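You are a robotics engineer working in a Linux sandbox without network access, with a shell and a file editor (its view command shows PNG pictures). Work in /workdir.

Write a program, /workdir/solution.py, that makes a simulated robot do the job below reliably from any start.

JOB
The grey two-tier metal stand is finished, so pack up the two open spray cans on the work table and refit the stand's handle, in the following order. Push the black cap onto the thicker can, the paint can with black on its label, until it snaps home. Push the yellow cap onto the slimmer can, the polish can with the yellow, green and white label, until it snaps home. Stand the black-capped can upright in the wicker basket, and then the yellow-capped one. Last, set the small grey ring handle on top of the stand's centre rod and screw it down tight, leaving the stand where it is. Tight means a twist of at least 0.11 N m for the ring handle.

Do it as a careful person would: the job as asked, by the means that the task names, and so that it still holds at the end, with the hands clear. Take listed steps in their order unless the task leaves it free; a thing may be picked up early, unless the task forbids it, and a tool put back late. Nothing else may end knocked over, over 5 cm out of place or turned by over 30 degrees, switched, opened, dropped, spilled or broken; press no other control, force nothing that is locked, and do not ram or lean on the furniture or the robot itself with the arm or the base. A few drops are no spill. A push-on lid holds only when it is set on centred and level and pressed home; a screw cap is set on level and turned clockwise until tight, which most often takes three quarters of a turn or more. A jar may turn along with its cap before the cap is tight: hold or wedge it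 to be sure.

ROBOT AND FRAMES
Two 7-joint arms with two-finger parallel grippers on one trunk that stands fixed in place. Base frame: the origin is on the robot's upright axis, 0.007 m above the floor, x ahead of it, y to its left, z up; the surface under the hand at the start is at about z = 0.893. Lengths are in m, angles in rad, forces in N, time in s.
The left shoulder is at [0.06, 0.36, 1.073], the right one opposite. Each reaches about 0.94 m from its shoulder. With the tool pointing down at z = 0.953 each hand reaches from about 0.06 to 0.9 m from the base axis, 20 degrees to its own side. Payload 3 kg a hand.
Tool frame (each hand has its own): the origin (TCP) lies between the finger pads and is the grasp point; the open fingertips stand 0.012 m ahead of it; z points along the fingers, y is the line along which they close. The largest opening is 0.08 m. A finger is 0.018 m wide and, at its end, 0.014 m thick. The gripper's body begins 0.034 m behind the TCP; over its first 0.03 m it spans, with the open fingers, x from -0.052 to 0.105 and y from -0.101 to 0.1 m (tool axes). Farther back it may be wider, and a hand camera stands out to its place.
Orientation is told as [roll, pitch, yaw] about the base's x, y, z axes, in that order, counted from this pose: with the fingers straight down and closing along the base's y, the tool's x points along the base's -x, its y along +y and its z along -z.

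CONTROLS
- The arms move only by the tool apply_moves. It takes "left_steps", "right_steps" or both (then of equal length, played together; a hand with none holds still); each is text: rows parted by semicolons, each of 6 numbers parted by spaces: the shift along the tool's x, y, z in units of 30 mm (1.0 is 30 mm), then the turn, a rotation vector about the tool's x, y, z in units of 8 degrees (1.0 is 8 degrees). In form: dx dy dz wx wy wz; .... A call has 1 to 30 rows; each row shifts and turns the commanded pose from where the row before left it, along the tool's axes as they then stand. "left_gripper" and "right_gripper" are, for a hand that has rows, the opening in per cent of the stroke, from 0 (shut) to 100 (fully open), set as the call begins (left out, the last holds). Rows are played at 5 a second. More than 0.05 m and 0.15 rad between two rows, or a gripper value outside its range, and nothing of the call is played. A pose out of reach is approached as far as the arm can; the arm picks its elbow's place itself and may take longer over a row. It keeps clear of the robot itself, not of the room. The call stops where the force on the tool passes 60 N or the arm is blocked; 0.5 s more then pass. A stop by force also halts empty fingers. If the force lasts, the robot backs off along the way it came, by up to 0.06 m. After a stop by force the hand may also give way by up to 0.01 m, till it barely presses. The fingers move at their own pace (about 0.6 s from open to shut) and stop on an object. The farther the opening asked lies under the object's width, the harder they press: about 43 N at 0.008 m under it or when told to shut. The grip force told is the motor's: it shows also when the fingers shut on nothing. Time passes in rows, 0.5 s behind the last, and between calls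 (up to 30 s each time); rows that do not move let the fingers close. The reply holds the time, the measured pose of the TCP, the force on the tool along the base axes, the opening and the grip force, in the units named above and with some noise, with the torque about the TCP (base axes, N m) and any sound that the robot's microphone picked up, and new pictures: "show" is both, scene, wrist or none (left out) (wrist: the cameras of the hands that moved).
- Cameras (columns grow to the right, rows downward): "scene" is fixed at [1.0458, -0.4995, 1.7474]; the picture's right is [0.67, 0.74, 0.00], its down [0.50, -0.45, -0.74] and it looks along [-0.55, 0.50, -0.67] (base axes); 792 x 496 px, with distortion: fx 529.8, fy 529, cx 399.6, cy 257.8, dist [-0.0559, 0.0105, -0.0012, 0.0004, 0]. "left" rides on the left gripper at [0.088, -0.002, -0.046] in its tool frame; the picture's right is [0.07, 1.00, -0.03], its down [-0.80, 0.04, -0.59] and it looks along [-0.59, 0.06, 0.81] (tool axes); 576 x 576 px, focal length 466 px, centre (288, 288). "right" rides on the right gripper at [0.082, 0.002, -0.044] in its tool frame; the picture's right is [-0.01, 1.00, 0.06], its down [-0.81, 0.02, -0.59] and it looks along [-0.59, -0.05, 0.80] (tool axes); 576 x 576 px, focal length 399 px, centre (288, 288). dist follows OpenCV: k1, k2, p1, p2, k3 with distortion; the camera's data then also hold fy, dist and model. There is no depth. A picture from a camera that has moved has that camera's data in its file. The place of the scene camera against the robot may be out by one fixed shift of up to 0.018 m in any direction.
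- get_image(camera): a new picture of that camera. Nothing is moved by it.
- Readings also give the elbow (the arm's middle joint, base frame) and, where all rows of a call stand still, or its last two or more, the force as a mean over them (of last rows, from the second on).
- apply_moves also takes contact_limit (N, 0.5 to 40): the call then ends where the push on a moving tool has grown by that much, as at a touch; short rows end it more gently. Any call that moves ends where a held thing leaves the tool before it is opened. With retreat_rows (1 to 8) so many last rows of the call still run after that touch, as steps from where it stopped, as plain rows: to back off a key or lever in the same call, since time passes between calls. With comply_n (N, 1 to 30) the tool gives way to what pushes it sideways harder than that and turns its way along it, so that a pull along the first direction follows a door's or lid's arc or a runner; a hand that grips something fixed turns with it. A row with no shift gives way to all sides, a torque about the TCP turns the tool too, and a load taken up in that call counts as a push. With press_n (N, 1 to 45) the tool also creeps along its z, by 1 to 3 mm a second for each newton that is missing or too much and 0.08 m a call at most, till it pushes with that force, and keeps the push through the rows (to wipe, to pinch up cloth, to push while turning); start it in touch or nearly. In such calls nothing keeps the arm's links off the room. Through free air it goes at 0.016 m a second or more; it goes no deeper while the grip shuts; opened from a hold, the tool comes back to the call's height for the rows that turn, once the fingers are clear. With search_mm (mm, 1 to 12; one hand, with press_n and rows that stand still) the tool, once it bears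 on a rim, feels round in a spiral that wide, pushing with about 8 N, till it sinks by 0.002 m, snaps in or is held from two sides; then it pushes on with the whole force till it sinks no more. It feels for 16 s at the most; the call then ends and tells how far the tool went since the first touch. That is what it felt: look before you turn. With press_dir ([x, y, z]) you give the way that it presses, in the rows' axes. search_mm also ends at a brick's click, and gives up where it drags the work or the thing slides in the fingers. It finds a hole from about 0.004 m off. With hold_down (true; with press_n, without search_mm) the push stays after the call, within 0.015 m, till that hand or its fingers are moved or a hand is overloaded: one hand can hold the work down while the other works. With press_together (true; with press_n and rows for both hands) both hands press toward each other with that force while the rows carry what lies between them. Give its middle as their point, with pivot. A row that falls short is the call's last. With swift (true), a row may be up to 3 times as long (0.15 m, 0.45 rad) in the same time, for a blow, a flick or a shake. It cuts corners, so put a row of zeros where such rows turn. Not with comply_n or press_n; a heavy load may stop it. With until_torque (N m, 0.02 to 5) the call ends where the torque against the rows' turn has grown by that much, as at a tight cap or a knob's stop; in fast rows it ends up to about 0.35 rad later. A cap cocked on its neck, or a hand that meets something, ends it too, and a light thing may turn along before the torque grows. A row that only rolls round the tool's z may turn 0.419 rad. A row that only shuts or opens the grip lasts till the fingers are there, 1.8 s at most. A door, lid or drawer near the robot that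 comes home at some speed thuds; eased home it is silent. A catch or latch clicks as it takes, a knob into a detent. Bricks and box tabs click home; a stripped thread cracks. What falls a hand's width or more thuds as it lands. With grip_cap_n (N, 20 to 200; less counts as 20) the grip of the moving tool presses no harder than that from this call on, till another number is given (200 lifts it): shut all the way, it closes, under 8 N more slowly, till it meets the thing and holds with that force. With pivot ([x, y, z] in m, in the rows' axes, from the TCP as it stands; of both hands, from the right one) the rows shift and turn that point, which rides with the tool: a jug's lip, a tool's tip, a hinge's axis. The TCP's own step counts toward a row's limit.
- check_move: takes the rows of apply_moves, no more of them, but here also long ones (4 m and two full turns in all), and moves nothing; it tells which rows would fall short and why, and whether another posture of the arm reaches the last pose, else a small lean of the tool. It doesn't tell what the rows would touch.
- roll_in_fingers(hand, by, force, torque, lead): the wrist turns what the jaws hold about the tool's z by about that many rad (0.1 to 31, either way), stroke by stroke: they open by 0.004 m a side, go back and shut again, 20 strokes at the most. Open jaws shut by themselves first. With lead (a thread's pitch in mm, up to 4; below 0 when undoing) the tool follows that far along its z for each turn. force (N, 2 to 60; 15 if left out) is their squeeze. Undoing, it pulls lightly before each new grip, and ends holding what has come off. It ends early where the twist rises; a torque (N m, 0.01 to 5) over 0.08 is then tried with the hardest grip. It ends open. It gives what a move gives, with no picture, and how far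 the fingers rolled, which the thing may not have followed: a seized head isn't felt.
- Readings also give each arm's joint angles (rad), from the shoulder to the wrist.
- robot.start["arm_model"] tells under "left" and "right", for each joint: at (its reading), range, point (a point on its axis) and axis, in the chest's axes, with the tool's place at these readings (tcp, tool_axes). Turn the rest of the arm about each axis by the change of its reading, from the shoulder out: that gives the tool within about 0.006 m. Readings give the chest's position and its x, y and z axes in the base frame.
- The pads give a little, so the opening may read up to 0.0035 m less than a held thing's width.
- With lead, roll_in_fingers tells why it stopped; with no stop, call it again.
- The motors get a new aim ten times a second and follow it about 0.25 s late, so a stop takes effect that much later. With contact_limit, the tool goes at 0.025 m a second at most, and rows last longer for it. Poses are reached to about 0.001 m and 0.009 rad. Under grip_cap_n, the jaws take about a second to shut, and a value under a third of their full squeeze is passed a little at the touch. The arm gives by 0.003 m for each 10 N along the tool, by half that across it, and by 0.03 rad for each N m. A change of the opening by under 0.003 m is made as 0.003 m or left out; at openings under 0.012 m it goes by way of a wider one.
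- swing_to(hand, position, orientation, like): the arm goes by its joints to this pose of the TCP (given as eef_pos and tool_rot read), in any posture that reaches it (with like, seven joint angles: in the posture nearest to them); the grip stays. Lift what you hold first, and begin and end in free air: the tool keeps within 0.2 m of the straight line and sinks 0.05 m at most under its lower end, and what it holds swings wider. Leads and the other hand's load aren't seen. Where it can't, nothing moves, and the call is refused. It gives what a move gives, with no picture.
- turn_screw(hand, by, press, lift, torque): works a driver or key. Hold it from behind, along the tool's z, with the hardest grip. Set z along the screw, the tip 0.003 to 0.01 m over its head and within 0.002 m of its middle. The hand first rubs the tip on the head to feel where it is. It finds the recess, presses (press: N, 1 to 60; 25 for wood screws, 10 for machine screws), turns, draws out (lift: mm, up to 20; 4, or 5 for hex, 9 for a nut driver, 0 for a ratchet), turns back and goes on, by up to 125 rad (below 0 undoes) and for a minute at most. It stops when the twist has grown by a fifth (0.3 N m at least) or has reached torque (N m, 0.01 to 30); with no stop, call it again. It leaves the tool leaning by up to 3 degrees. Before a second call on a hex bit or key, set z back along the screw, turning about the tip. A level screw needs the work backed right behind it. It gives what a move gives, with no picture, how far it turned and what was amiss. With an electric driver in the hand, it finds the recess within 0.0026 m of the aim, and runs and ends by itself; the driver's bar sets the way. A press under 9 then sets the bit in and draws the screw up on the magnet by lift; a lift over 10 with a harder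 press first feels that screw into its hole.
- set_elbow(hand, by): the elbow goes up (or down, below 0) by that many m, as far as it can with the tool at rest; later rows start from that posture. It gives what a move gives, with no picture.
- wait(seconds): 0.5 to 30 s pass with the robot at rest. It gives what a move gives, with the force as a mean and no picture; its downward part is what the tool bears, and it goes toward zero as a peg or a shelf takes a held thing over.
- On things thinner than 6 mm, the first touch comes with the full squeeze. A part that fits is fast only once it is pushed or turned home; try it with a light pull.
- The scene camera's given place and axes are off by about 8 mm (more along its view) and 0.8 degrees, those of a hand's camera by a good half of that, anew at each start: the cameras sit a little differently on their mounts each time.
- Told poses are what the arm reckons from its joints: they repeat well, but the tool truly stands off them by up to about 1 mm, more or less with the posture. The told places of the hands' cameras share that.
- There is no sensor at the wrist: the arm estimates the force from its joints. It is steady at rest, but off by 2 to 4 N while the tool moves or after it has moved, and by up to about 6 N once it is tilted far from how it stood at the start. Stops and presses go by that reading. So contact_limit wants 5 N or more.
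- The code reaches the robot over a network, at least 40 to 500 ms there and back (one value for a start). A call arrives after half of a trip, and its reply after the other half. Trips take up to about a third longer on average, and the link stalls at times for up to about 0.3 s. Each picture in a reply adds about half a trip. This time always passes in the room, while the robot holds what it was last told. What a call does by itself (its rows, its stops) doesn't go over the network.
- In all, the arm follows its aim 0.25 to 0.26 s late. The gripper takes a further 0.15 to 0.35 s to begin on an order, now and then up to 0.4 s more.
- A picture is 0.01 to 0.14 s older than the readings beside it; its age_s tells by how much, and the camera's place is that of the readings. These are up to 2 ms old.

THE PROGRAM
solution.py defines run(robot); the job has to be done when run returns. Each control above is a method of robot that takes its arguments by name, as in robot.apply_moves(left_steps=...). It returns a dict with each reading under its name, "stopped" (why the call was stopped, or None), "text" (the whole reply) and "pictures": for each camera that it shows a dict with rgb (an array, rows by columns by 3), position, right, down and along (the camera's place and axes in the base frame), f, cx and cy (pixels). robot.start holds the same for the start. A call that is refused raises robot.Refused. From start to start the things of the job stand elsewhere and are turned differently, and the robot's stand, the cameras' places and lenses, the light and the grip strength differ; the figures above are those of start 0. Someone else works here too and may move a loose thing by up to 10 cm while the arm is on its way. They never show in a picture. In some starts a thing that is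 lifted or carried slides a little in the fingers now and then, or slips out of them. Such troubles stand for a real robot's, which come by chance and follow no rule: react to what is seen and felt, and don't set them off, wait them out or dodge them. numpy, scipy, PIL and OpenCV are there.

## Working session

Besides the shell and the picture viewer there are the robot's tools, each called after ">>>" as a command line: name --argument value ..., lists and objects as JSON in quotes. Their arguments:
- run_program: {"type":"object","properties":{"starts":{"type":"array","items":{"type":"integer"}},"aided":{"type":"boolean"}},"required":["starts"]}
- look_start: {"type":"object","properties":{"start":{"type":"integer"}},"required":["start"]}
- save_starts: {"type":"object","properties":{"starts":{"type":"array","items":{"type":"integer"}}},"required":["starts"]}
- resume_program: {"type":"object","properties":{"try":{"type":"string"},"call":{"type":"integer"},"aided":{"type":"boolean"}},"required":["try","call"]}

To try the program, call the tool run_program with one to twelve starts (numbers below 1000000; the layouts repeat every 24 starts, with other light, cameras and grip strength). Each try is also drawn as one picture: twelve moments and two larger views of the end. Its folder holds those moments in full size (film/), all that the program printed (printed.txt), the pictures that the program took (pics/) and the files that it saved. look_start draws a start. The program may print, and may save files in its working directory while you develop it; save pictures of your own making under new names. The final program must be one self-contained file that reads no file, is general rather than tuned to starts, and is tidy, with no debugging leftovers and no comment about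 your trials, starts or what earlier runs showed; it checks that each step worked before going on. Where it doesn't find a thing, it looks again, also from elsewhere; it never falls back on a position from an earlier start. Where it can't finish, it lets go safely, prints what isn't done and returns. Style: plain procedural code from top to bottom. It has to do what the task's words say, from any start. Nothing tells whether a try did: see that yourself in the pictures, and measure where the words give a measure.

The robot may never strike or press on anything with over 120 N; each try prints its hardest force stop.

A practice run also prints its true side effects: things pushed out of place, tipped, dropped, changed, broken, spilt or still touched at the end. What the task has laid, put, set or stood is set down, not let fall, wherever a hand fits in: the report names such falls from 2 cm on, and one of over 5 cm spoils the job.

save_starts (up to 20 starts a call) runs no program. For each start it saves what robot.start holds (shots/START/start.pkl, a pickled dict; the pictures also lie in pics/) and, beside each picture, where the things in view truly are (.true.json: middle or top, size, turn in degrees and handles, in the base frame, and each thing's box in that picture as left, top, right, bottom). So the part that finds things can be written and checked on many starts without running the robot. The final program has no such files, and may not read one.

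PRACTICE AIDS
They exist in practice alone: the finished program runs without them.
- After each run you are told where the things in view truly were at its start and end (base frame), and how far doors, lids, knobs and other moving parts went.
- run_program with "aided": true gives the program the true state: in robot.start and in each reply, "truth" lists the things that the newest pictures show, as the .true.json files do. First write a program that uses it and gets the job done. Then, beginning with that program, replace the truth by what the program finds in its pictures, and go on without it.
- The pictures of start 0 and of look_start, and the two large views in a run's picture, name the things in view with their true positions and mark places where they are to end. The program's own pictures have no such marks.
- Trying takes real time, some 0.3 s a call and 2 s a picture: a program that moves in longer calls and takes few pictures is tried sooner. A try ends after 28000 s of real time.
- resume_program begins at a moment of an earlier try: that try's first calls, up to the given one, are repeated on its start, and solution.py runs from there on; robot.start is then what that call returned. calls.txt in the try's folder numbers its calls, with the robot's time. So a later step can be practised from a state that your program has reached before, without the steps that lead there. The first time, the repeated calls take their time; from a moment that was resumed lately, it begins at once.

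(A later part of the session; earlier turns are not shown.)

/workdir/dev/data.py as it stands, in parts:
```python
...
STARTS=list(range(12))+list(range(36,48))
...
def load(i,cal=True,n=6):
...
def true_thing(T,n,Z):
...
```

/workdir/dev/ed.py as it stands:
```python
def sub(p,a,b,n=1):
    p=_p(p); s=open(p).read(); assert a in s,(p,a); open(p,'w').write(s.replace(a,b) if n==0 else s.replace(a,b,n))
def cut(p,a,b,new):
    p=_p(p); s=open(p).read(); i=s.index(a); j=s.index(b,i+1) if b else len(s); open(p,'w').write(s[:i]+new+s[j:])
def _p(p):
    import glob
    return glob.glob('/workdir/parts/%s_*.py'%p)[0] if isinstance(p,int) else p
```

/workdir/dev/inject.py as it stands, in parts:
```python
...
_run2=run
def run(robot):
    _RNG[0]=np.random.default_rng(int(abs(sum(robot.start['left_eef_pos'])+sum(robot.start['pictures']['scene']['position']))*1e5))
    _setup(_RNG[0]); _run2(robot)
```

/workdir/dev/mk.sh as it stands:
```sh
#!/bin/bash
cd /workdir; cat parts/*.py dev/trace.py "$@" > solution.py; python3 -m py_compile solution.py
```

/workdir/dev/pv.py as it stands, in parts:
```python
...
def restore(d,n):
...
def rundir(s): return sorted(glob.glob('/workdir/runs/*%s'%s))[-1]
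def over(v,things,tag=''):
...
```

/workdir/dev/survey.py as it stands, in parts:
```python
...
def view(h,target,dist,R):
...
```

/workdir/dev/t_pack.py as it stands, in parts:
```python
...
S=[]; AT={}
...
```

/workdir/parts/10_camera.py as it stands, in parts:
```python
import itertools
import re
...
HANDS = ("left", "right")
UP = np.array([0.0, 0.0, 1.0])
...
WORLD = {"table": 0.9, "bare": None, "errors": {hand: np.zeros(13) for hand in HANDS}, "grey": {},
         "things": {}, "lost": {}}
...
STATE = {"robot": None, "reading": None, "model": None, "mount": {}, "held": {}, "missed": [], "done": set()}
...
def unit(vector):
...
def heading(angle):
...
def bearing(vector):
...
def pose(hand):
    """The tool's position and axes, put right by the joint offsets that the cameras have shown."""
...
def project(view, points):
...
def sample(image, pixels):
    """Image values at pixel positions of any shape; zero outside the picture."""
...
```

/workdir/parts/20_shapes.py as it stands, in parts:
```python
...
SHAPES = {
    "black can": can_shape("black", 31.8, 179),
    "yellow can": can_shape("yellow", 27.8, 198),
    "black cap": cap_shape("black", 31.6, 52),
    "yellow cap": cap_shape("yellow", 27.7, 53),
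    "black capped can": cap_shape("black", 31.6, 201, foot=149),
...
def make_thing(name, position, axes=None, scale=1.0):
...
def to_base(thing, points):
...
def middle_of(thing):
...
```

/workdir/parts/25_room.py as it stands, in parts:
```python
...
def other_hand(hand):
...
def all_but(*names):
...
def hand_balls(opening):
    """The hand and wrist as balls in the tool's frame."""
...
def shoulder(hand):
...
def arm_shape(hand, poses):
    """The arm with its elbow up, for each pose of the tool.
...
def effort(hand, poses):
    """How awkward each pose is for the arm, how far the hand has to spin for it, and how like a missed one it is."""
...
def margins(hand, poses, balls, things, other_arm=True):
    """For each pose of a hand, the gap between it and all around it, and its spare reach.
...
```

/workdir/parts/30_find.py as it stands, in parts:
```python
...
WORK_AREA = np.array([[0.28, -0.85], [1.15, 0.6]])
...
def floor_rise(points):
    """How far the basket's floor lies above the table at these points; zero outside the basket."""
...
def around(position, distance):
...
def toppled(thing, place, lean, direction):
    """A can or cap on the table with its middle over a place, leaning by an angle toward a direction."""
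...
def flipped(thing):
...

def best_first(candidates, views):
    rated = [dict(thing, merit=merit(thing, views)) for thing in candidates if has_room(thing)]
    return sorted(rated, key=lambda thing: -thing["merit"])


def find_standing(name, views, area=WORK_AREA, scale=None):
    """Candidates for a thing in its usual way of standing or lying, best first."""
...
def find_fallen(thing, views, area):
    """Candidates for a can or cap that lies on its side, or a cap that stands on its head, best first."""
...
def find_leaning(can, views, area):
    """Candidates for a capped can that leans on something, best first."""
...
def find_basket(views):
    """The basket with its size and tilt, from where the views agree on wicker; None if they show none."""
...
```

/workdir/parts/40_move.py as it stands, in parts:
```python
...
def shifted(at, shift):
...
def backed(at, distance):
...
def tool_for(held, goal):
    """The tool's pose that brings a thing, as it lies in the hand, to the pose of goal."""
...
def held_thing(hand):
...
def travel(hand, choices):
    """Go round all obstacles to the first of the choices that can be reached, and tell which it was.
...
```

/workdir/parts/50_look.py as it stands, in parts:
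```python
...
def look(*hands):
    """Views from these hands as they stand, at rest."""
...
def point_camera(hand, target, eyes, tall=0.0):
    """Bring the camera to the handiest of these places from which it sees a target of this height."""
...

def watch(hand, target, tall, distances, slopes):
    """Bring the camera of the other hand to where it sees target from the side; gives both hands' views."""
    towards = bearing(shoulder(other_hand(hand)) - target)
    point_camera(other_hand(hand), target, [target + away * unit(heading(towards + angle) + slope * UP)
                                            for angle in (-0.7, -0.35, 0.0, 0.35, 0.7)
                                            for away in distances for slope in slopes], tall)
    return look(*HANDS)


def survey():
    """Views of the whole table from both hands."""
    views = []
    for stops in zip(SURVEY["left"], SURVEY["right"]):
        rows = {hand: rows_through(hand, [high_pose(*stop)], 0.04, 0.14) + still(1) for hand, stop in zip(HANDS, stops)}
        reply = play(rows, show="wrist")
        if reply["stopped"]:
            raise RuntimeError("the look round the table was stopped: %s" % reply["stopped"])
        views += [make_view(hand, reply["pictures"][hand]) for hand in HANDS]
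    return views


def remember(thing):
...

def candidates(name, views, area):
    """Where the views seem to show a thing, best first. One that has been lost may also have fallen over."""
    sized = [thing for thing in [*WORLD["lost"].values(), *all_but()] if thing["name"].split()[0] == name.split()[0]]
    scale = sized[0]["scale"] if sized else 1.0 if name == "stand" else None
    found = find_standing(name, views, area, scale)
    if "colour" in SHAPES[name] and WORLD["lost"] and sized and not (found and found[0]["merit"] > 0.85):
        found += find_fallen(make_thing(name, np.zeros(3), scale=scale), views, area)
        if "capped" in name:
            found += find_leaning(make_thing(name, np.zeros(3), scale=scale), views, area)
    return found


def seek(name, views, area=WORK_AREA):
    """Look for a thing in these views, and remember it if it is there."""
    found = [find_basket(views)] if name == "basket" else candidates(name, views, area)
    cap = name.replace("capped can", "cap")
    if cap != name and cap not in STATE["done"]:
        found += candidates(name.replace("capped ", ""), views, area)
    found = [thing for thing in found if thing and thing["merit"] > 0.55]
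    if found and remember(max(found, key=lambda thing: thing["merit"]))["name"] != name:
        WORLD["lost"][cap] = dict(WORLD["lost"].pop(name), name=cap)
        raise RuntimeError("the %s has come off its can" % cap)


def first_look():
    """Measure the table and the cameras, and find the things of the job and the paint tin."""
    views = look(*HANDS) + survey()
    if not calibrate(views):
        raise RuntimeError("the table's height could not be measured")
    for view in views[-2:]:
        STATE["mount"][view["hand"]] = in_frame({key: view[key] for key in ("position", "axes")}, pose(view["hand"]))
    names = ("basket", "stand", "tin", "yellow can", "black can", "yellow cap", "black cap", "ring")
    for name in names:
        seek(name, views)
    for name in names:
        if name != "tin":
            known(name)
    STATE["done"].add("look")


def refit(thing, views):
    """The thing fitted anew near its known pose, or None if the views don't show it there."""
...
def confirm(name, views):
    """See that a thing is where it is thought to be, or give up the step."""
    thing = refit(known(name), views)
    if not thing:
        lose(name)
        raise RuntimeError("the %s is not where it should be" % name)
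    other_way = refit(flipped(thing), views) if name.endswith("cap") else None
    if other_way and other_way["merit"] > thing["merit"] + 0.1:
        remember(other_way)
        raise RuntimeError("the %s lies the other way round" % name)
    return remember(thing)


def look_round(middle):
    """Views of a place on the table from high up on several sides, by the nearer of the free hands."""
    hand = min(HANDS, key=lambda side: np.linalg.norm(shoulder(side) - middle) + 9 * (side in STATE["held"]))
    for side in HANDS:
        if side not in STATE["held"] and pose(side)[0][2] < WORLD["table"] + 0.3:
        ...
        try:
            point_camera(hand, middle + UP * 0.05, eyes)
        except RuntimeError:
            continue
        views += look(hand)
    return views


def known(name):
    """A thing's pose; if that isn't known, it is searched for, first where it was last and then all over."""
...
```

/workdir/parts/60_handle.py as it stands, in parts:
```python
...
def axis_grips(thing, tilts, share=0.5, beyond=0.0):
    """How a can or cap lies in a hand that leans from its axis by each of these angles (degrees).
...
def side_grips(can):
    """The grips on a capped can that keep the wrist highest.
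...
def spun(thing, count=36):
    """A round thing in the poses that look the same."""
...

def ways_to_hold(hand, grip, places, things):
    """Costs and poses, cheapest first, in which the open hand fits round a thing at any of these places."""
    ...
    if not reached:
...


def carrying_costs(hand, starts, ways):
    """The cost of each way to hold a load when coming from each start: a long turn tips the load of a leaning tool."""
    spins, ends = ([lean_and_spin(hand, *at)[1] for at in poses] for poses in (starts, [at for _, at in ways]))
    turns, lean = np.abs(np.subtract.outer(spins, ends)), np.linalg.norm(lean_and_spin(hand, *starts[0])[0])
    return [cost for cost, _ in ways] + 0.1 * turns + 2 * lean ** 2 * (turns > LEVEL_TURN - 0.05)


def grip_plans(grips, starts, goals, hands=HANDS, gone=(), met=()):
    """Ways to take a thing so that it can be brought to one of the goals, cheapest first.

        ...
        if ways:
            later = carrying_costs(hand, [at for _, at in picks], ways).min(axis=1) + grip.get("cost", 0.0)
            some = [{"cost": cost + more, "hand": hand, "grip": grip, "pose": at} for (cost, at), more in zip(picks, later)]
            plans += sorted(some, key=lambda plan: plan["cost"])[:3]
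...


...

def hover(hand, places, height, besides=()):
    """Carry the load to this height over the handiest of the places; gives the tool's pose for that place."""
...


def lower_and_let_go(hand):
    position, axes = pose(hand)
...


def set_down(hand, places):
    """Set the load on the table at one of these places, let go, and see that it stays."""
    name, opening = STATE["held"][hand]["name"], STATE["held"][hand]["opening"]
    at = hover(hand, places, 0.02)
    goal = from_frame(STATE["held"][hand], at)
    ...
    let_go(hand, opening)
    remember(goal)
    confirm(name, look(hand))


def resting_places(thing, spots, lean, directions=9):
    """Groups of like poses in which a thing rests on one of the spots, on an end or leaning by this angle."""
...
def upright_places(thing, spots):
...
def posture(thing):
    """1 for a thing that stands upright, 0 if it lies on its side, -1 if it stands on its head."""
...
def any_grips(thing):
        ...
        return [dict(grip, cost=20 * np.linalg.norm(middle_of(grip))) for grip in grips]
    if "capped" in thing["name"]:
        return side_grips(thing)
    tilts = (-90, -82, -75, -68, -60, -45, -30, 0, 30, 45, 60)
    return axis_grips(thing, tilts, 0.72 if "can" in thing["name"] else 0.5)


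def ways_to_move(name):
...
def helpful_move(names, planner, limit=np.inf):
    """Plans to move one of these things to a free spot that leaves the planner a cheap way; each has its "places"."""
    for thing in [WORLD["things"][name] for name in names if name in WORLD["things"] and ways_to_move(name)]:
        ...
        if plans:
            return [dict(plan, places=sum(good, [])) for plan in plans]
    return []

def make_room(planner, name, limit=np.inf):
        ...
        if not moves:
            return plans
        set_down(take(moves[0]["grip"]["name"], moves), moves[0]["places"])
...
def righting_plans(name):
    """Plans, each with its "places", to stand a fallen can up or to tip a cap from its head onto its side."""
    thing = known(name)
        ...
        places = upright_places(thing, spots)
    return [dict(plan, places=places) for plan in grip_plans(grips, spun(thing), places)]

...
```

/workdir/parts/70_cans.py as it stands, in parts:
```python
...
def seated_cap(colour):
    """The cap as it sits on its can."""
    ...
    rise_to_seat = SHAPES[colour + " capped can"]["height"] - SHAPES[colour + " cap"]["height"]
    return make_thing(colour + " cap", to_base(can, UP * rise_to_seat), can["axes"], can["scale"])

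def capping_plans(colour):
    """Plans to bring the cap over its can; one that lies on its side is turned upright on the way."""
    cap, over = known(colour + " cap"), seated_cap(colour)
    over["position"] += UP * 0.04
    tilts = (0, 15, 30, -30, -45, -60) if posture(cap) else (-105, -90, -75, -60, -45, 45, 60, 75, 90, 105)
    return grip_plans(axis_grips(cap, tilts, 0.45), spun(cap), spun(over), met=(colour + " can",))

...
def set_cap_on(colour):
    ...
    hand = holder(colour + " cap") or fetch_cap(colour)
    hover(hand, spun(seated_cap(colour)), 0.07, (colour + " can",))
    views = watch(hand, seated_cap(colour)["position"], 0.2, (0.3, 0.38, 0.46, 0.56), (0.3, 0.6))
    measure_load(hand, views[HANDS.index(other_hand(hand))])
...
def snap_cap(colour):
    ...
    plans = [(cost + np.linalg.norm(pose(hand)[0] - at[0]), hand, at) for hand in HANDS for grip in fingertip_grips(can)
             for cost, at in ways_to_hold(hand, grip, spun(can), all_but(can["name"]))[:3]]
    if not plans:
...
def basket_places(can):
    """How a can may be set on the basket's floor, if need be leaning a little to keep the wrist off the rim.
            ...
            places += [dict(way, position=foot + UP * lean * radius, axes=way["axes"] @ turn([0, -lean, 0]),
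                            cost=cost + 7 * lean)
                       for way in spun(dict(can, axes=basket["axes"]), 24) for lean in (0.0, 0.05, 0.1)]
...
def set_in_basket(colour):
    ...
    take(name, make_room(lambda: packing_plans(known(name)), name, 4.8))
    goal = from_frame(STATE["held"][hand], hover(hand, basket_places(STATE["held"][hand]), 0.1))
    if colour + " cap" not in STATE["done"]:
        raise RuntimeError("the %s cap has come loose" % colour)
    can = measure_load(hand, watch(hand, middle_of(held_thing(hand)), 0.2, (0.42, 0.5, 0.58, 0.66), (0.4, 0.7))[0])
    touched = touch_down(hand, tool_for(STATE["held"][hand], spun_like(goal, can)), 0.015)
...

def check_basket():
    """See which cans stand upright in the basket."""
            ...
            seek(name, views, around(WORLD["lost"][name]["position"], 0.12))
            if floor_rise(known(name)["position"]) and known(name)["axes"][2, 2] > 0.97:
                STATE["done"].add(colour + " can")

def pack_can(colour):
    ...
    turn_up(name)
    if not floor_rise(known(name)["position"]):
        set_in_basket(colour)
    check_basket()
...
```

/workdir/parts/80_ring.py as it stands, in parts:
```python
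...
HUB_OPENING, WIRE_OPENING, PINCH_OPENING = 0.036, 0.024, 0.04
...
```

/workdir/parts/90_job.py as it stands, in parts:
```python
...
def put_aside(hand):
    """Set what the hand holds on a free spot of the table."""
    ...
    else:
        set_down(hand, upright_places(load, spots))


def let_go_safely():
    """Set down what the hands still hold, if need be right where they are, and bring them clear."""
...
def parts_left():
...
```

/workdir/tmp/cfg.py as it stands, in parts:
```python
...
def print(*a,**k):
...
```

```bash
cd /workdir/dev && cat > e_.py <<'EOF'
from ed import *
sub(30,'''def best_first(''','''def sureness(cap, view):
    """Above zero if a view bears out which end of the cap is open: that end is dark, and has a sharp rim."""
    radius, height = SHAPES[cap["name"]]["radius"], SHAPES[cap["name"]]["height"]
    eye = (view["position"] - middle_of(cap)) @ cap["axes"]
    end = UP * height * (eye[2] > 0)
    near = np.array([heading(bearing(eye) + angle) * radius for angle in np.linspace(-0.8, 0.8, 11)])
    face, wall, rim = (project(view, to_base(cap, np.array(points))) for points in (
        [end + near * share for share in np.linspace(-0.7, 0.7, 6)],
        [near + UP * height * share for share in (0.25, 0.5, 0.75)], end + near))
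    reach = 0.005 * view["f"] / np.linalg.norm(eye)
    across = rim + np.arange(-reach, reach, 0.5)[:, None, None] * unit(face[0, 5] - rim[5])
    hidden = min(sample(view["open"], pixels).min() for pixels in (face, wall, across)) < 0.99
    if hidden or not 0.25 < abs(unit(eye)[2]) < 0.96:
        return 0.0
    face, wall, across = (sample(view["tones"], pixels)[..., 0] for pixels in (face, wall, across))
    drop = np.median((across[:-4] - across[4:]).max(axis=0))
    return np.sign(eye[2]) * np.clip(np.median(face) - np.median(wall) - 1.5 * drop + 0.75, -0.6, 0.6)


def right_way_round(cap, views):
    """The cap or its opposite, whichever these views and the earlier ones speak for."""
    sure = cap.get("sure", 0.2) + sum(sureness(cap, view) for view in views)
    return dict(cap if sure >= 0 else flipped(cap), sure=abs(sure))


def best_first(''')
cut(50,'''def candidates(name''','''def first_look''','''def candidates(name, views, area):
    """Where the views seem to show a thing. A can or cap may also have fallen over, above all one that is lost."""
    sized = [thing for thing in [*WORLD["lost"].values(), *all_but()] if thing["name"].split()[0] == name.split()[0]]
    scale = sized[0]["scale"] if sized else 1.0 if name == "stand" else None
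    found = find_standing(name, views, area, scale)
    if "colour" in SHAPES[name] and not (found and found[0]["merit"] > (0.85 if WORLD["lost"] else 0.55)):
        thing = make_thing(name, np.zeros(3), scale=scale if sized else 1.0)
        found += find_fallen(thing, views, area) + (find_leaning(thing, views, area) if "capped" in name else [])
    return found


def seek(name, views, area=WORK_AREA):
    """Look for a thing in these views, and remember it if it is there."""
    found = [find_basket(views)] if name == "basket" else candidates(name, views, area)
    cap = name.replace("capped can", "cap")
    if cap != name and cap not in STATE["done"]:
        found += candidates(name.replace("capped ", ""), views, area)
    found = [thing for thing in found if thing and thing["merit"] > 0.55]
    if not found:
        return
    best = max(found, key=lambda thing: thing["merit"])
    remember(right_way_round(best, views) if name.endswith("cap") else best)
    if best["name"] != name:
        WORLD["lost"][cap] = dict(WORLD["lost"].pop(name), name=cap)
        raise RuntimeError("the %s has come off its can" % cap)


''')
cut(50,'''    other_way = refit(flipped''','''def look_round''','''    if name.endswith("cap") and remember(right_way_round(thing, views))["axes"] is not thing["axes"]:
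        raise RuntimeError("the %s lies the other way round" % name)
    return remember(dict(thing, sure=known(name).get("sure", 0.0)))


''')
EOF
python3 e_.py; cat > t_end3.py <<'EOF'
from pv import *
for j,name,a,th,V in pickle.load(open('/workdir/tmp/capset.pkl','rb')):
    print(j,name[0],a[:-2],np.round([sureness(th,v) for v in V],2),end='\n' if j%3==2 else ' || ')
for i in STARTS:
    V,T,out=load(i); 
    print(i,*['%.1f/%.1f'%(sum(s),min(s)) for s in [[sureness(true_thing(T,n,WORLD['table']),v) for v in V] for n in('black cap','yellow cap')]],end=' | ')
EOF
python3 t_end3.py
```

```text
0 b 180 [-0.4  0.  -0.6 -0.6] || 1 b 0 [0.6 0.6 0.6 0.6] || 2 b 0 [0.6  0.56 0.6  0.  ]
3 y 0 [0.6 0.6 0.6 0.6] || 4 b 0 [0.6  0.58 0.6  0.  ] || 5 y 0 [0.6 0.6 0.6 0.6]
6 b 0 [0.48 0.15 0.6  0.  ] || 7 y 0 [0.6 0.6 0.6 0.6] || 8 b 0 [0.6 0.6 0.6 0.6]
9 b 90 [0.  0.6 0.6 0.6] || 10 b 0 [0.6 0.6 0.6 0.6] || 11 y 90 [0.  0.6 0.6 0.6]
12 b 0 [0.52 0.   0.6  0.  ] || 13 y 0 [0.6 0.6 0.6 0.6] || 14 b 0 [0.6 0.4 0.6 0. ]
15 y 0 [-0.47 -0.42 -0.41 -0.6 ] || 16 y 90 [-0.6  0.  -0.4 -0.6] || 17 b 0 [0.59 0.49 0.6  0.  ]
18 y 0 [0.6 0.6 0.6 0.6] || 19 b 0 [0.6  0.15 0.59 0.6 ] || 20 b 90 [-0.6  0.   0.6  0.6]
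21 y 90 [-0.6   0.   -0.51 -0.55] || 22 b 0 [0.6  0.4  0.57 0.  ] || 23 y 0 [0.6 0.6 0.6 0.6]
24 b 0 [0.5  0.49 0.6  0.  ] || 25 y 90 [0.  0.6 0.6 0.6] || 26 b 0 [0.6 0.6 0.6 0.6]
27 y 90 [0.51 0.6  0.6  0.38] || 28 y 0 [-0.02 -0.6   0.08 -0.46] || 29 b 0 [0.6  0.3  0.48 0.6 ]
30 b 0 [0.6  0.56 0.6  0.  ] || 31 y 90 [-0.56  0.    0.04 -0.11] || 32 y 0 [0.6 0.6 0.6 0.6]
33 b 0 [-0.6 -0.6 -0.6 -0.6] || 34 b 0 [0.6  0.14 0.54 0.6 ] || 35 b 0 [-0.28  0.   -0.05 -0.6 ]
0 2.9/0.0 3.6/0.0 | 1 4.7/0.0 4.8/0.0 | 2 5.3/0.0 4.2/0.0 | 3 3.5/0.0 4.2/0.0 | 4 5.3/0.0 4.8/0.0 | 5 4.8/0.0 4.2/0.0 | 6 2.0/0.0 2.4/0.0 | 7 2.1/0.0 3.0/0.0 | 8 4.1/0.0 4.8/0.0 | 9 5.3/0.0 4.2/0.0 | 10 3.4/0.0 4.2/0.0 | 11 3.6/0.0 4.2/0.0 | 36 3.6/0.0 1.2/0.0 | 37 3.9/0.0 4.8/0.0 | 38 3.6/0.0 4.2/0.0 | 39 4.0/0.0 4.2/0.0 | 40 5.4/0.0 4.8/0.0 | 41 4.2/0.0 4.2/0.0 | 42 2.9/0.0 2.4/0.0 | 43 4.6/0.0 4.8/0.0 | 44 3.9/-0.3 3.6/0.0 | 45 4.2/0.0 4.8/0.0 | 46 3.4/0.0 4.2/0.0 | 47 3.6/0.0 3.0/0.0 | 
```

```bash
cd /workdir/dev && cat > e_.py <<'EOF'
from ed import *
cut(30,'def right_way_round','def best_first','''def right_way_round(thing, views):
    """For a cap, itself or its opposite, whichever these views and the earlier ones speak for."""
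    sure = thing.get("sure", 0.2) + sum(sureness(thing, view) for view in views if thing["name"].endswith("cap"))
    return dict(thing if sure >= 0 else flipped(thing), sure=min(abs(sure), 1.0))


''')
sub(50,'remember(right_way_round(best, views) if name.endswith("cap") else best)','remember(right_way_round(best, views))')
cut(50,'''    if name.endswith("cap") and remember(''','''def look_round''','''    if remember(right_way_round(thing, views))["axes"][:, 2] @ thing["axes"][:, 2] < 0:
        raise RuntimeError("the %s lies the other way round" % name)
    return known(name)


''')
cut(50,'def watch(','def survey','''def watch(hand, target, distances, slopes):
    """Both hands' views, after bringing the other hand's camera to see target from the side if it can."""
    towards = bearing(shoulder(other_hand(hand)) - target)
    eyes = [target + away * unit(heading(towards + angle) + slope * UP)
            for angle in (-0.7, -0.35, 0.0, 0.35, 0.7) for away in distances for slope in slopes]
    with contextlib.suppress(RuntimeError):
        point_camera(other_hand(hand), target, eyes, 0.2)
    return look(*HANDS)


''')
sub(50,'''        try:
            point_camera(hand, middle + UP * 0.05, eyes)
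        except RuntimeError:
            continue
        views += look(hand)
''','''        with contextlib.suppress(RuntimeError):
            point_camera(hand, middle + UP * 0.05, eyes)
            views += look(hand)
''')
sub(10,'import itertools','import contextlib\nimport itertools')
sub(70,'["position"], 0.2, (0.3,','["position"], (0.3,')
sub(70,'held_thing(hand)), 0.2, (0.42,','held_thing(hand)), (0.42,')
# plan and hover agree
sub(70,'''    return make_thing(colour + " cap", to_base(can, UP * rise_to_seat), can["axes"], can["scale"])''','''    return dict(make_thing(colour + " cap", to_base(can, UP * rise_to_seat), can["axes"], can["scale"]), hover=0.07)''')
sub(70,'''    cap, over = known(colour + " cap"), seated_cap(colour)
    over["position"] += UP * 0.04
''','''    cap = known(colour + " cap")
''')
sub(70,'spun(cap), spun(over), met','spun(cap), spun(seated_cap(colour)), met')
sub(70,'hover(hand, spun(seated_cap(colour)), 0.07, (colour + " can",))','hover(hand, spun(seated_cap(colour)), colour + " can")')
sub(70,'basket_places(STATE["held"][hand]), 0.1))','basket_places(STATE["held"][hand])))')
sub(70,'''cost=cost + 7 * lean)''','''cost=cost + 7 * lean, hover=0.1)''')
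cut(60,'def ways_to_hold','def carrying_costs','''def over(at, place):
    """The tool's pose from which a load is lowered to a place."""
    return shifted(at, UP * place.get("hover", 0.02))


def ways_to_hold(hand, grip, places, things):
    """Costs, poses and places, cheapest first, at which the open hand fits round a thing."""
    poses = [tool_for(grip, place) for place in places]
    reached = [k for k in np.flatnonzero(arm_shape(hand, poses)[2] > 0) if poses[k][1][2, 2] < 0.1] if poses else []
    if not reached:
        return []
    poses, places = [poses[k] for k in reached], [places[k] for k in reached]
    near = [step for at, place in zip(poses, places) for step in (at, backed(at, 0.04), backed(at, 0.08), over(at, place))]
    room = margins(hand, near, hand_balls(grip["opening"]), things, False)
    gaps, spares = np.reshape(room, (2, -1, 4)).min(axis=2)
    costs = effort(hand, poses) + np.interp(gaps, (0.005, 0.014, 0.03), (1.3, 0.4, 0))
    costs += [place.get("cost", 0.0) for place in places]
    return [(costs[k], poses[k], places[k]) for k in np.argsort(costs) if gaps[k] > 0.005 and spares[k] > 0]


''')
sub(60,'[at for _, at in ways]','[way[1] for way in ways]')
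sub(60,'[cost for cost, _ in ways]','[way[0] for way in ways]')
sub(60,'[at for _, at in picks]','[pick[1] for pick in picks]')
sub(60,'''            some = [{"cost": cost + more, "hand": hand, "grip": grip, "pose": at} for (cost, at), more in zip(picks, later)]''','''            some = [{"cost": cost + more, "hand": hand, "grip": grip, "pose": at, "places": goals}
                    for (cost, at, _), more in zip(picks, later)]''')
cut(60,'def hover(','def lower_and_let_go','''def hover(hand, places, *besides):
    """Carry the load over the handiest of the places; gives the tool's pose for that place."""
    ways = ways_to_hold(hand, STATE["held"][hand], places, all_but(*besides))
    if not ways:
        raise RuntimeError("there is no room for the %s" % STATE["held"][hand]["name"])
    ways = [ways[k] for k in np.argsort(carrying_costs(hand, [pose(hand)], ways)[0])]
    return ways[travel(hand, [[over(at, place), at] for _, at, place in ways])][1]


''')
sub(60,'at = hover(hand, places, 0.02)','at = hover(hand, places)')
sub(60,'''    remember(goal)
    confirm(name''','''    settled = toppled(goal, middle_of(goal), np.arccos(posture(goal)), bearing(goal["axes"][:, 2]))
    remember(goal if name == "ring" else settled)
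    confirm(name''')
sub(60,'''            return [dict(plan, places=sum(good, [])) for plan in plans]''','''            return plans''')
sub(60,'''that leaves the planner a cheap way; each has its "places".''','''that leaves the planner a cheap way.''')
sub(60,'''    return [dict(plan, places=places) for plan in grip_plans(grips, spun(thing), places)]''','''    return grip_plans(grips, spun(thing), places)''')
sub(60,'''Plans, each with its "places", to stand''','''Plans to stand''')
sub(60,'''    if "capped" in thing["name"]:
        return side_grips(thing)
    tilts = (-90, -82, -75, -68, -60, -45, -30, 0, 30, 45, 60)
''','''    tilts = (-90, -82, -75, -68, -60, -45, -30, 0, 30, 45, 60)
    if "capped" in thing["name"]:
        return side_grips(thing) + [dict(grip, cost=4.0) for grip in axis_grips(thing, tilts[4:], 0.88, 0.05)]
''')
sub(70,'for cost, at in ways_to_hold','for cost, at, _ in ways_to_hold')
sub(70,'''            if floor_rise(known(name)["position"]) and known(name)["axes"][2, 2] > 0.97:
''','''            if stands_in_basket(known(name)):
''')
sub(70,'''    if not floor_rise(known(name)["position"]):
        set_in''','''    if not stands_in_basket(known(name)):
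        set_in''')
sub(70,'def check_basket():','''def stands_in_basket(can):
    return floor_rise(can["position"]) and can["axes"][2, 2] > 0.97


def check_basket():''')
cut(90,'''    else:
        set_down(hand, upright''','def let_go_safely','''    else:
        lying = [dict(place, cost=place["cost"] + 3) for place in sum(resting_places(load, spots, np.pi / 2, 18), [])]
        set_down(hand, upright_places(load, spots) + lying)


''')
cut(90,'def run(robot)',None,'''def clear_hands(part):
    """Put aside what the hands hold. A cap or the pinched ring that this part needs is kept for one more try."""
    for hand, load in list(STATE["held"].items()):
        if load["name"] == part and (part.endswith("cap") or load["opening"] == PINCH_OPENING) and "kept" not in load:
            load["kept"] = True
        else:
            put_aside(hand)


def run(robot):
    STATE.update(robot=robot, reading=robot.start)
    STATE["model"] = {hand: {key: np.array(value) for key, value in robot.start["arm_model"][hand].items()}
                      for hand in HANDS}
    tries = []
    while parts_left() and tries.count(parts_left()[0]) < 12:
        tries.append(parts_left()[0])
        name, _, step, *arguments = tries[-1]
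        try:
            clear_hands(name)
            step(*arguments)
        except (RuntimeError, robot.Refused) as trouble:
            print("Trying again, since %s." % trouble)
        except (LookupError, ValueError) as trouble:
            print("Giving up, since %s." % trouble)
            break
    let_go_safely()
    for part in parts_left():
        print("Not done: %s." % part[1])
''')
EOF
python3 e_.py; (python3 t_pack.py "range(12)" > ../tmp/a.txt &  python3 t_pack.py "range(36,48)" > ../tmp/b.txt; wait); cat ../tmp/a.txt ../tmp/b.txt | sed 's/->\[[^]]*\]s[-0-9.]*/>/g'
```

```text
 0 bcan:r c1.1 t30 > bcap:r c0.5 t-0 ycap:l c0.4 t-0 | bcan:r c2.8 t-80 > | ycan:r c2.0 t-74 > | hub NONE ring:r c0.5 t-0 > 8.2s
 1 bcap:l c1.7 t-45 ycap:l c0.7 t15 | bcan:r c3.2 t-80 > | ycan:r c2.5 t-68 > | hub r c0.1 t0 1.8s
 2 bcan:r c1.7 t-45 > bcap:r c0.3 t-0 ycap:r c1.5 t-45 | bcan:r c2.3 t-82 > | ycan:r c1.7 t-72 > | hub NONE ring:r c0.4 t0 > 5.1s
 3 bcap:r c2.1 t-45 ycap:r c0.8 t15 | bcan:r c3.4 t-76 > | ycan:r c1.9 t-72 > | hub r c1.0 t0 3.7s
 4 bcan:r c1.5 t30 > bcap:l c0.8 t15 ycap:l c0.8 t-30 | bcan:r c2.7 t-78 > | ycan:r c2.3 t-66 > | hub r c0.2 t0 7.8s
 5 bcap:l c0.2 t-0 ycap:l c1.6 t-45 | bcan:r c1.6 t-74 > | ycan:r c2.4 t-74 > | hub NONE ring:r c0.6 t-0 > 2.6s
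 6 bcap:r c1.4 t-45 ycap:l c0.3 t-0 | bcan:r c3.7 t-84 > | ycan:r c2.4 t-74 > | hub NONE ring:r c0.5 t-0 > 4.1s
 7 bcap:r c2.1 t-60 ycap:r c0.4 t-0 | bcan:r c3.3 t-80 > | ycan:r c1.8 t-70 > | hub r c0.5 t0 3.7s
 8 bcap:r c0.3 t-0 ycap:l c1.6 t-45 | bcan:r c2.5 t-74 > | ycan:r c2.4 t-72 > | hub r c0.1 t0 2.1s
 9 bcap:r c0.3 t-0 ycan:r c1.7 t-30 > ycap:r c0.3 t-0 | bcan:r c2.3 t-78 > | ycan:r c2.3 t-68 > | hub NONE ring:r c1.4 t11 > 6.0s
10 bcan:r c2.1 t-45 > bcap:r c0.5 t-30 ycan:r c5.6 t-82 > ycap:r c1.7 t-60 | bcan:r c3.1 t-82 > | ycan:r c2.0 t-74 > | hub r c0.1 t0 10.2s
11 bcap:l c0.4 t-0 ycan:l c2.9 t60 > ycap:r c0.2 t-0 | bcan:r c3.1 t-76 > | ycan:r c2.4 t-72 > | hub r c0.2 t0 4.9s
36 bcap:r c1.0 t-30 ycap:l c0.7 t-0 | bcan:r c2.2 t-76 > | ycan:r c2.2 t-72 > | hub NONE ring:r c0.9 t-0 > 3.0s
37 bcan:l c1.7 t45 > bcap:r c0.3 t-0 ycap:l c0.4 t-0 | bcan:r c2.3 t-84 > | ycan:r c2.3 t-70 > | hub r c0.2 t0 6.1s
38 bcan:r c2.0 t45 > bcap:r c0.4 t-0 ycap:l c1.0 t-30 | bcan:r c2.5 t-78 > | ycan:r c2.3 t-72 > | hub r c0.4 t0 5.4s
39 bcap:l c0.2 t-0 ycap:l c1.8 t30 | bcan:r c2.9 t-78 > | ycan:r c2.2 t-74 > | hub NONE ring:r c1.8 t-0 > 4.0s
40 bcan:r c1.3 t-30 > bcap:r c0.3 t-0 ycap:r c1.2 t-30 | bcan:r c3.4 t-78 > | ycan:r c2.6 t-70 > | hub NONE ring:r c0.5 t0 > 8.0s
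41 bcap:r c1.1 t-30 bcan:r c2.8 t-82 > ycap:r c1.8 t-45 | bcan:r c2.7 t-82 > | ycan:r c2.4 t-68 > | hub r c0.2 t0 7.6s
42 bcap:l c0.2 t-0 ycap:r c1.6 t-45 | bcan:r c1.7 t-76 > | ycan:r c2.1 t-72 > | hub NONE ring:r c1.1 t-0 > 3.0s
43 bcap:r c1.2 t-30 ycap:r c0.1 t-0 | bcan:r c3.2 t-78 > | ycan:r c1.9 t-72 > | hub NONE ring:r c0.7 t0 > 3.6s
44 bcap:r c1.0 t-30 ycap:r c0.2 t-0 | bcan:r c2.5 t-80 > | ycan:r c1.6 t-74 > | hub r c0.6 t0 3.5s
45 bcap:r c1.2 t-30 ycap:r c0.2 t-0 | bcan:r c3.0 t-78 > | ycan:r c1.7 t-66 > | hub NONE ring:r c0.9 t0 > 4.0s
46 bcan:r c0.6 t-0 > bcap:l c0.2 t-0 ycap:r c0.7 t15 | bcan:r c2.5 t-74 > | ycan:r c1.8 t-72 > | hub r c2.6 t0 ring:r c0.7 t0 > 9.3s
47 bcap:r c0.9 t-30 ycap:l c0.4 t-0 | bcan:r c2.1 t-82 > | ycan:r c1.8 t-70 > | hub r c0.9 t0 2.2s
```

```bash
cd /workdir/dev && cat > t_case.py <<'EOF'
# usage: t_case.py run "name" "calls" "statement"
from t_pack import *
from pv import restore,rundir
V=[]
for n in eval(sys.argv[3]): V+=list(restore(rundir(sys.argv[1]),n).values())
name=sys.argv[2]
if name not in WORLD['things']: seek(name,V,around(WORLD['lost'][name]['position'],0.28))
t=time.time()
try: exec(sys.argv[4])
except RuntimeError as e: S.append('FAIL %s'%e)
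print(*S,'%.1fs'%(time.time()-t))
EOF
P='ftake(name, make_room(lambda: packing_plans(known(name)), name, 4.8))'
python3 t_case.py 035_start67 "black capped can" "[307]" "$P"; python3 t_case.py 035_start68 "yellow capped can" "[259,262,266]" "$P"; python3 t_case.py 035_start69 "yellow cap" "[87,90,93]" "fetch_cap('yellow')"; cd ..; dev/mk.sh; rm -rf runs/02[0-9]_*/pics runs/03[0-4]_*/pics
```

```text
bcan:r c5.8 t-0 ->[0.48 0.02]s-0.0 bcan:r c2.9 t-80 3.7s
ycan:r c1.5 t-46 0.6sTraceback (most recent call last):
  File "/workdir/dev/t_case.py", line 9, in <module>
    try: exec(sys.argv[4])
         ~~~~^^^^^^^^^^^^^
  File "<string>", line 1, in <module>
  File "/workdir/parts/70_cans.py", line 31, in fetch_cap
    turn_up(colour + " cap", 0)
    ~~~~~~~^^^^^^^^^^^^^^^^^^^^
  File "/workdir/parts/60_handle.py", line 305, in turn_up
    if posture(known(name)) >= wanted:
               ~~~~~^^^^^^
  File "/workdir/parts/50_look.py", line 187, in known
    views = look_round(middle)
  File "/workdir/parts/50_look.py", line 172, in look_round
    point_camera(hand, middle + UP * 0.05, eyes)
    ~~~~~~~~~~~~^^^^^^^^^^^^^^^^^^^^^^^^^^^^^^^^
  File "/workdir/parts/50_look.py", line 62, in point_camera
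    travel(hand, [[poses[k]] for k in np.argsort(costs) if gaps[k] > 0.04 and spares[k] > 0.005])
    ~~~~~~^^^^^^^^^^^^^^^^^^^^^^^^^^^^^^^^^^^^^^^^^^^^^^^^^^^^^^^^^^^^^^^^^^^^^^^^^^^^^^^^^^^^^^^
  File "/workdir/parts/40_move.py", line 146, in travel
    if stops and in_reach(hand, stops + poses[1:]):
                 ~~~~~~~~^^^^^^^^^^^^^^^^^^^^^^^^^
  File "/workdir/parts/40_move.py", line 119, in in_reach
    return "fall short" not in STATE["robot"].check_move(**{hand + "_steps": text})["text"]
                               ^^^^^^^^^^^^^^^^^^^^^^^^^
AttributeError: 'NoneType' object has no attribute 'check_move'
```

>>> run_program --starts '[78,79,80,81,82,83,84,85,86,87,88,89]' --aided true

```text
start 78: the program ran to its end; ended at 725 s after 183 calls; force stops 0; side effects: none; picture: runs/036_start78/film.png
truly, at the start (base frame, m): spray can middle [0.875, -0.064, 1.001], turned 116.0 degrees; furniture polish can middle [0.658, 0.17, 1.01], turned 60.0 degrees; wicker basket top [0.609, -0.327, 0.913], turned -174.0 degrees; two-tier stand middle [0.441, 0.378, 1.055], turned 168.0 degrees; wicker basket middle [0.609, -0.327, 0.971], turned -174.0 degrees; plastic scraper middle [0.63, -0.571, 0.918], turned 104.0 degrees; lid middle [0.529, -0.112, 0.933], turned 91.0 degrees
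truly, at the end (base frame, m): spray can middle [0.682, -0.061, 1.001], turned 124.0 degrees; furniture polish can middle [0.658, 0.17, 1.01], turned 60.0 degrees; wicker basket top [0.609, -0.326, 0.913], turned -174.0 degrees; two-tier stand middle [0.441, 0.378, 1.055], turned 168.0 degrees
Trying again, since the black capped can did not come to stand on the basket's floor.
Trying again, since the black capped can did not come to stand on the basket's floor.
Trying again, since the right hand finds no free way.
Trying again, since the right hand finds no free way.
Trying again, since the right hand finds no free way.
Trying again, since the right hand finds no free way.
Trying again, since the right hand finds no free way.
Trying again, since the right hand finds no free way.
Trying again, since the right hand finds no free way.
Trying again, since the right hand finds no free way.
Trying again, since the right hand finds no free way.
Trying again, since the right hand finds no free way.
Not done: stand the black-capped can in the basket.
Not done: stand the yellow-capped can in the basket.
Not done: screw the ring handle onto the stand.

start 79: the program ran to its end; ended at 606 s after 244 calls; force stops 0; side effects: none; picture: runs/036_start79/film.png
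truly, at the start (base frame, m): spray can middle [0.874, -0.1, 0.99], turned 86.0 degrees; furniture polish can middle [0.647, 0.089, 0.996], turned -38.0 degrees; wicker basket top [0.539, -0.306, 0.907], turned -175.0 degrees; two-tier stand middle [0.578, 0.265, 1.049], turned -84.0 degrees; wicker basket middle [0.539, -0.306, 0.964], turned -175.0 degrees; lid middle [0.477, -0.15, 0.926], turned 71.0 degrees
truly, at the end (base frame, m): spray can middle [0.445, -0.281, 0.998], turned 168.0 degrees; furniture polish can middle [0.569, -0.269, 1.004], turned -19.0 degrees; wicker basket top [0.539, -0.306, 0.907], turned -175.0 degrees; two-tier stand middle [0.581, 0.266, 1.049], turned -87.0 degrees; ring handle middle [0.581, 0.266, 1.235], turned -42.0 degrees; lid middle [0.445, -0.281, 1.083], turned -163.0 degrees; lid middle [0.569, -0.269, 1.096], turned 117.0 degrees

start 80: the program ran to its end; ended at 669 s after 276 calls; force stops 0; side effects: none; picture: runs/036_start80/film.png
truly, at the start (base frame, m): spray can middle [0.748, -0.087, 0.989], turned 13.0 degrees; furniture polish can middle [0.86, 0.019, 1.005], turned -81.0 degrees; wicker basket top [0.68, -0.476, 0.933], turned 102.0 degrees; two-tier stand middle [0.557, 0.446, 1.055], turned 10.0 degrees
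truly, at the end (base frame, m): spray can middle [0.663, -0.367, 1.007], turned 4.0 degrees; furniture polish can middle [0.711, -0.499, 1.034], turned -92.0 degrees; wicker basket top [0.68, -0.476, 0.933], turned 102.0 degrees; two-tier stand middle [0.558, 0.447, 1.055], turned 5.0 degrees; ring handle middle [0.558, 0.447, 1.24], turned -37.0 degrees
Trying again, since the yellow cap slipped out of the fingers.

start 81: the program ran to its end; ended at 684 s after 263 calls; force stops 0; side effects: none; picture: runs/036_start81/film.png
truly, at the start (base frame, m): spray can middle [0.719, -0.046, 0.987], turned -61.0 degrees; furniture polish can middle [0.877, -0.024, 0.992], turned 141.0 degrees; wicker basket top [0.705, -0.486, 0.925], turned 72.0 degrees; two-tier stand middle [0.468, 0.389, 1.047], turned -176.0 degrees
truly, at the end (base frame, m): spray can middle [0.707, -0.377, 1.006], turned -83.0 degrees; furniture polish can middle [0.762, -0.461, 1.014], turned 160.0 degrees; wicker basket top [0.705, -0.485, 0.925], turned 72.0 degrees; two-tier stand middle [0.469, 0.386, 1.047], turned -179.0 degrees; ring handle middle [0.469, 0.386, 1.233], turned -32.0 degrees

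start 82: the program ran to its end; ended at 648 s after 282 calls; force stops 0; side effects: none; picture: runs/036_start82/film.png
truly, at the start (base frame, m): spray can middle [0.961, -0.259, 1.004], turned 100.0 degrees; furniture polish can middle [0.936, -0.027, 1.015], turned 84.0 degrees; wicker basket top [0.679, -0.319, 0.917], turned -174.0 degrees; two-tier stand middle [0.699, 0.31, 1.06], turned -168.0 degrees
truly, at the end (base frame, m): spray can middle [0.741, -0.346, 1.011], turned 127.0 degrees; furniture polish can middle [0.616, -0.344, 1.022], turned 159.0 degrees; two-tier stand middle [0.7, 0.307, 1.06], turned -175.0 degrees; lid middle [0.616, -0.344, 1.122], turned -154.0 degrees; ring handle middle [0.7, 0.307, 1.245], turned -50.0 degrees

start 83: the program ran to its end; ended at 661 s after 293 calls; force stops 0; side effects: none; picture: runs/036_start83/film.png
truly, at the start (base frame, m): spray can middle [0.688, -0.026, 0.988], turned -14.0 degrees; furniture polish can middle [0.93, 0.052, 1.002], turned -57.0 degrees; wicker basket top [0.729, -0.499, 0.929], turned 81.0 degrees; two-tier stand middle [0.652, 0.438, 1.052], turned 101.0 degrees; lid middle [0.594, -0.054, 0.927], turned 31.0 degrees
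truly, at the end (base frame, m): spray can middle [0.833, -0.463, 1.0], turned -4.0 degrees; furniture polish can middle [0.816, -0.624, 1.013], turned 38.0 degrees; wicker basket top [0.737, -0.504, 0.928], turned 82.0 degrees; two-tier stand middle [0.65, 0.438, 1.052], turned 94.0 degrees; ring handle middle [0.65, 0.438, 1.238], turned -43.0 degrees
Trying again, since the ring slipped out of the fingers.

start 84: the program ran to its end; ended at 681 s after 271 calls; force stops 0; side effects: none; picture: runs/036_start84/film.png
truly, at the start (base frame, m): spray can middle [0.881, -0.223, 0.976], turned 12.0 degrees; furniture polish can middle [0.687, 0.069, 0.989], turned 179.0 degrees; wicker basket top [0.58, -0.586, 0.916], turned 73.0 degrees; two-tier stand middle [0.687, 0.245, 1.041], turned -9.0 degrees
truly, at the end (base frame, m): spray can middle [0.573, -0.484, 0.991], turned 56.0 degrees; furniture polish can middle [0.63, -0.557, 1.011], turned 153.0 degrees; wicker basket top [0.58, -0.586, 0.917], turned 73.0 degrees; two-tier stand middle [0.686, 0.245, 1.041], turned -14.0 degrees; lid middle [0.576, -0.476, 1.07], turned -176.0 degrees; ring handle middle [0.686, 0.245, 1.226], turned -51.0 degrees; lid middle [0.634, -0.547, 1.103], turned 66.0 degrees
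Trying again, since the ring slipped out of the fingers.

start 85: the program ran to its end; ended at 653 s after 276 calls; force stops 0; side effects: none; picture: runs/036_start85/film.png
truly, at the start (base frame, m): spray can middle [0.896, 0.043, 0.992], turned -4.0 degrees; furniture polish can middle [0.711, 0.104, 0.992], turned -115.0 degrees; wicker basket top [0.647, -0.562, 0.922], turned 76.0 degrees; two-tier stand middle [0.632, 0.359, 1.045], turned -2.0 degrees
truly, at the end (base frame, m): spray can middle [0.639, -0.447, 1.006], turned -54.0 degrees; furniture polish can middle [0.698, -0.53, 1.015], turned -147.0 degrees; wicker basket top [0.647, -0.561, 0.923], turned 76.0 degrees; two-tier stand middle [0.635, 0.36, 1.045], turned -1.0 degrees; ring handle middle [0.635, 0.36, 1.231], turned -38.0 degrees; lid middle [0.641, -0.436, 1.096], turned 106.0 degrees

start 86: the program ran to its end; ended at 679 s after 279 calls; force stops 0; side effects: none; picture: runs/036_start86/film.png
truly, at the start (base frame, m): spray can middle [0.972, -0.248, 0.986], turned -48.0 degrees; furniture polish can middle [0.809, 0.014, 0.997], turned 105.0 degrees; wicker basket top [0.621, -0.65, 0.924], turned 86.0 degrees; two-tier stand middle [0.643, 0.297, 1.047], turned -5.0 degrees
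truly, at the end (base frame, m): spray can middle [0.634, -0.557, 1.004], turned -2.0 degrees; furniture polish can middle [0.646, -0.673, 1.025], turned 58.0 degrees; wicker basket top [0.621, -0.649, 0.924], turned 86.0 degrees; two-tier stand middle [0.661, 0.299, 1.047], turned -2.0 degrees; ring handle middle [0.661, 0.299, 1.232], turned -43.0 degrees; lid middle [0.639, -0.549, 1.087], turned 31.0 degrees
Trying again, since the stand is not where it should be.

start 87: the program ran to its end; ended at 871 s after 353 calls; force stops 0; side effects: none; picture: runs/036_start87/film.png
truly, at the start (base frame, m): spray can middle [0.596, -0.018, 0.98], turned 128.0 degrees; furniture polish can middle [0.835, 0.024, 0.996], turned -20.0 degrees; wicker basket top [0.548, -0.359, 0.901], turned 179.0 degrees; two-tier stand middle [0.532, 0.328, 1.042], turned 90.0 degrees
truly, at the end (base frame, m): spray can middle [0.484, -0.391, 0.989], turned 39.0 degrees; furniture polish can middle [0.579, -0.394, 1.005], turned -118.0 degrees; two-tier stand middle [0.542, 0.37, 1.042], turned 106.0 degrees; ring handle middle [0.542, 0.37, 1.227], turned -30.0 degrees; lid middle [0.484, -0.391, 1.072], turned -56.0 degrees; lid middle [0.579, -0.394, 1.103], turned -33.0 degrees
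Trying again, since the yellow capped can slipped out of the fingers.
Trying again, since the ring slipped out of the fingers.
Trying again, since the ring slipped out of the fingers.
Trying again, since the stand is not where it should be.

start 88: the program ran to its end; ended at 533 s after 238 calls; force stops 0; side effects: none; picture: runs/036_start88/film.png
truly, at the start (base frame, m): spray can middle [0.866, -0.4, 0.989], turned 24.0 degrees; furniture polish can middle [0.89, -0.173, 0.998], turned -63.0 degrees; wicker basket top [0.6, -0.398, 0.91], turned 173.0 degrees; two-tier stand middle [0.628, 0.316, 1.052], turned 9.0 degrees; ring handle middle [0.582, 0.125, 0.908], turned 83.0 degrees; lid middle [0.645, 0.012, 0.927], turned 142.0 degrees
truly, at the end (base frame, m): spray can middle [0.511, -0.424, 0.998], turned -60.0 degrees; furniture polish can middle [0.627, -0.44, 1.006], turned -147.0 degrees; two-tier stand middle [0.644, 0.321, 1.052], turned 12.0 degrees; lid middle [0.511, -0.424, 1.08], turned 38.0 degrees; ring handle middle [0.593, 0.299, 1.114], turned -86.0 degrees; lid middle [0.627, -0.44, 1.097], turned 91.0 degrees
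Trying again, since the ring missed the rod.
Trying again, since the stand is not where it should be.
Trying again, since there is no room for the ring.
Trying again, since there is no room for the ring.
Trying again, since there is no room for the ring.
Trying again, since there is no room for the ring.
Trying again, since there is no room for the ring.
Trying again, since there is no room for the ring.
Trying again, since there is no room for the ring.
Trying again, since there is no room for the ring.
Trying again, since there is no room for the ring.
Trying again, since there is no room for the ring.
While clearing the left hand: there is no room for the ring.
Not done: screw the ring handle onto the stand.

start 89: the program ran to its end; ended at 961 s after 404 calls; force stops 0; side effects: none; picture: runs/036_start89/film.png
truly, at the start (base frame, m): spray can middle [0.778, -0.07, 0.99], turned 27.0 degrees; furniture polish can middle [0.876, -0.051, 0.989], turned -123.0 degrees; wicker basket top [0.604, -0.358, 0.903], turned 177.0 degrees; two-tier stand middle [0.529, 0.372, 1.045], turned -179.0 degrees
truly, at the end (base frame, m): spray can middle [0.507, -0.371, 0.998], turned -100.0 degrees; furniture polish can middle [0.636, -0.395, 0.997], turned 160.0 degrees; two-tier stand middle [0.533, 0.373, 1.045], turned -175.0 degrees; ring handle middle [0.533, 0.373, 1.231], turned -28.0 degrees; lid middle [0.507, -0.371, 1.087], turned -106.0 degrees; lid middle [0.636, -0.395, 1.085], turned 101.0 degrees
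Trying again, since the black cap slipped out of the fingers.
Trying again, since the black capped can slipped out of the fingers.
Trying again, since the yellow capped can slipped out of the fingers.
Trying again, since the left hand missed the ring.
Trying again, since the ring is not where it should be.
```

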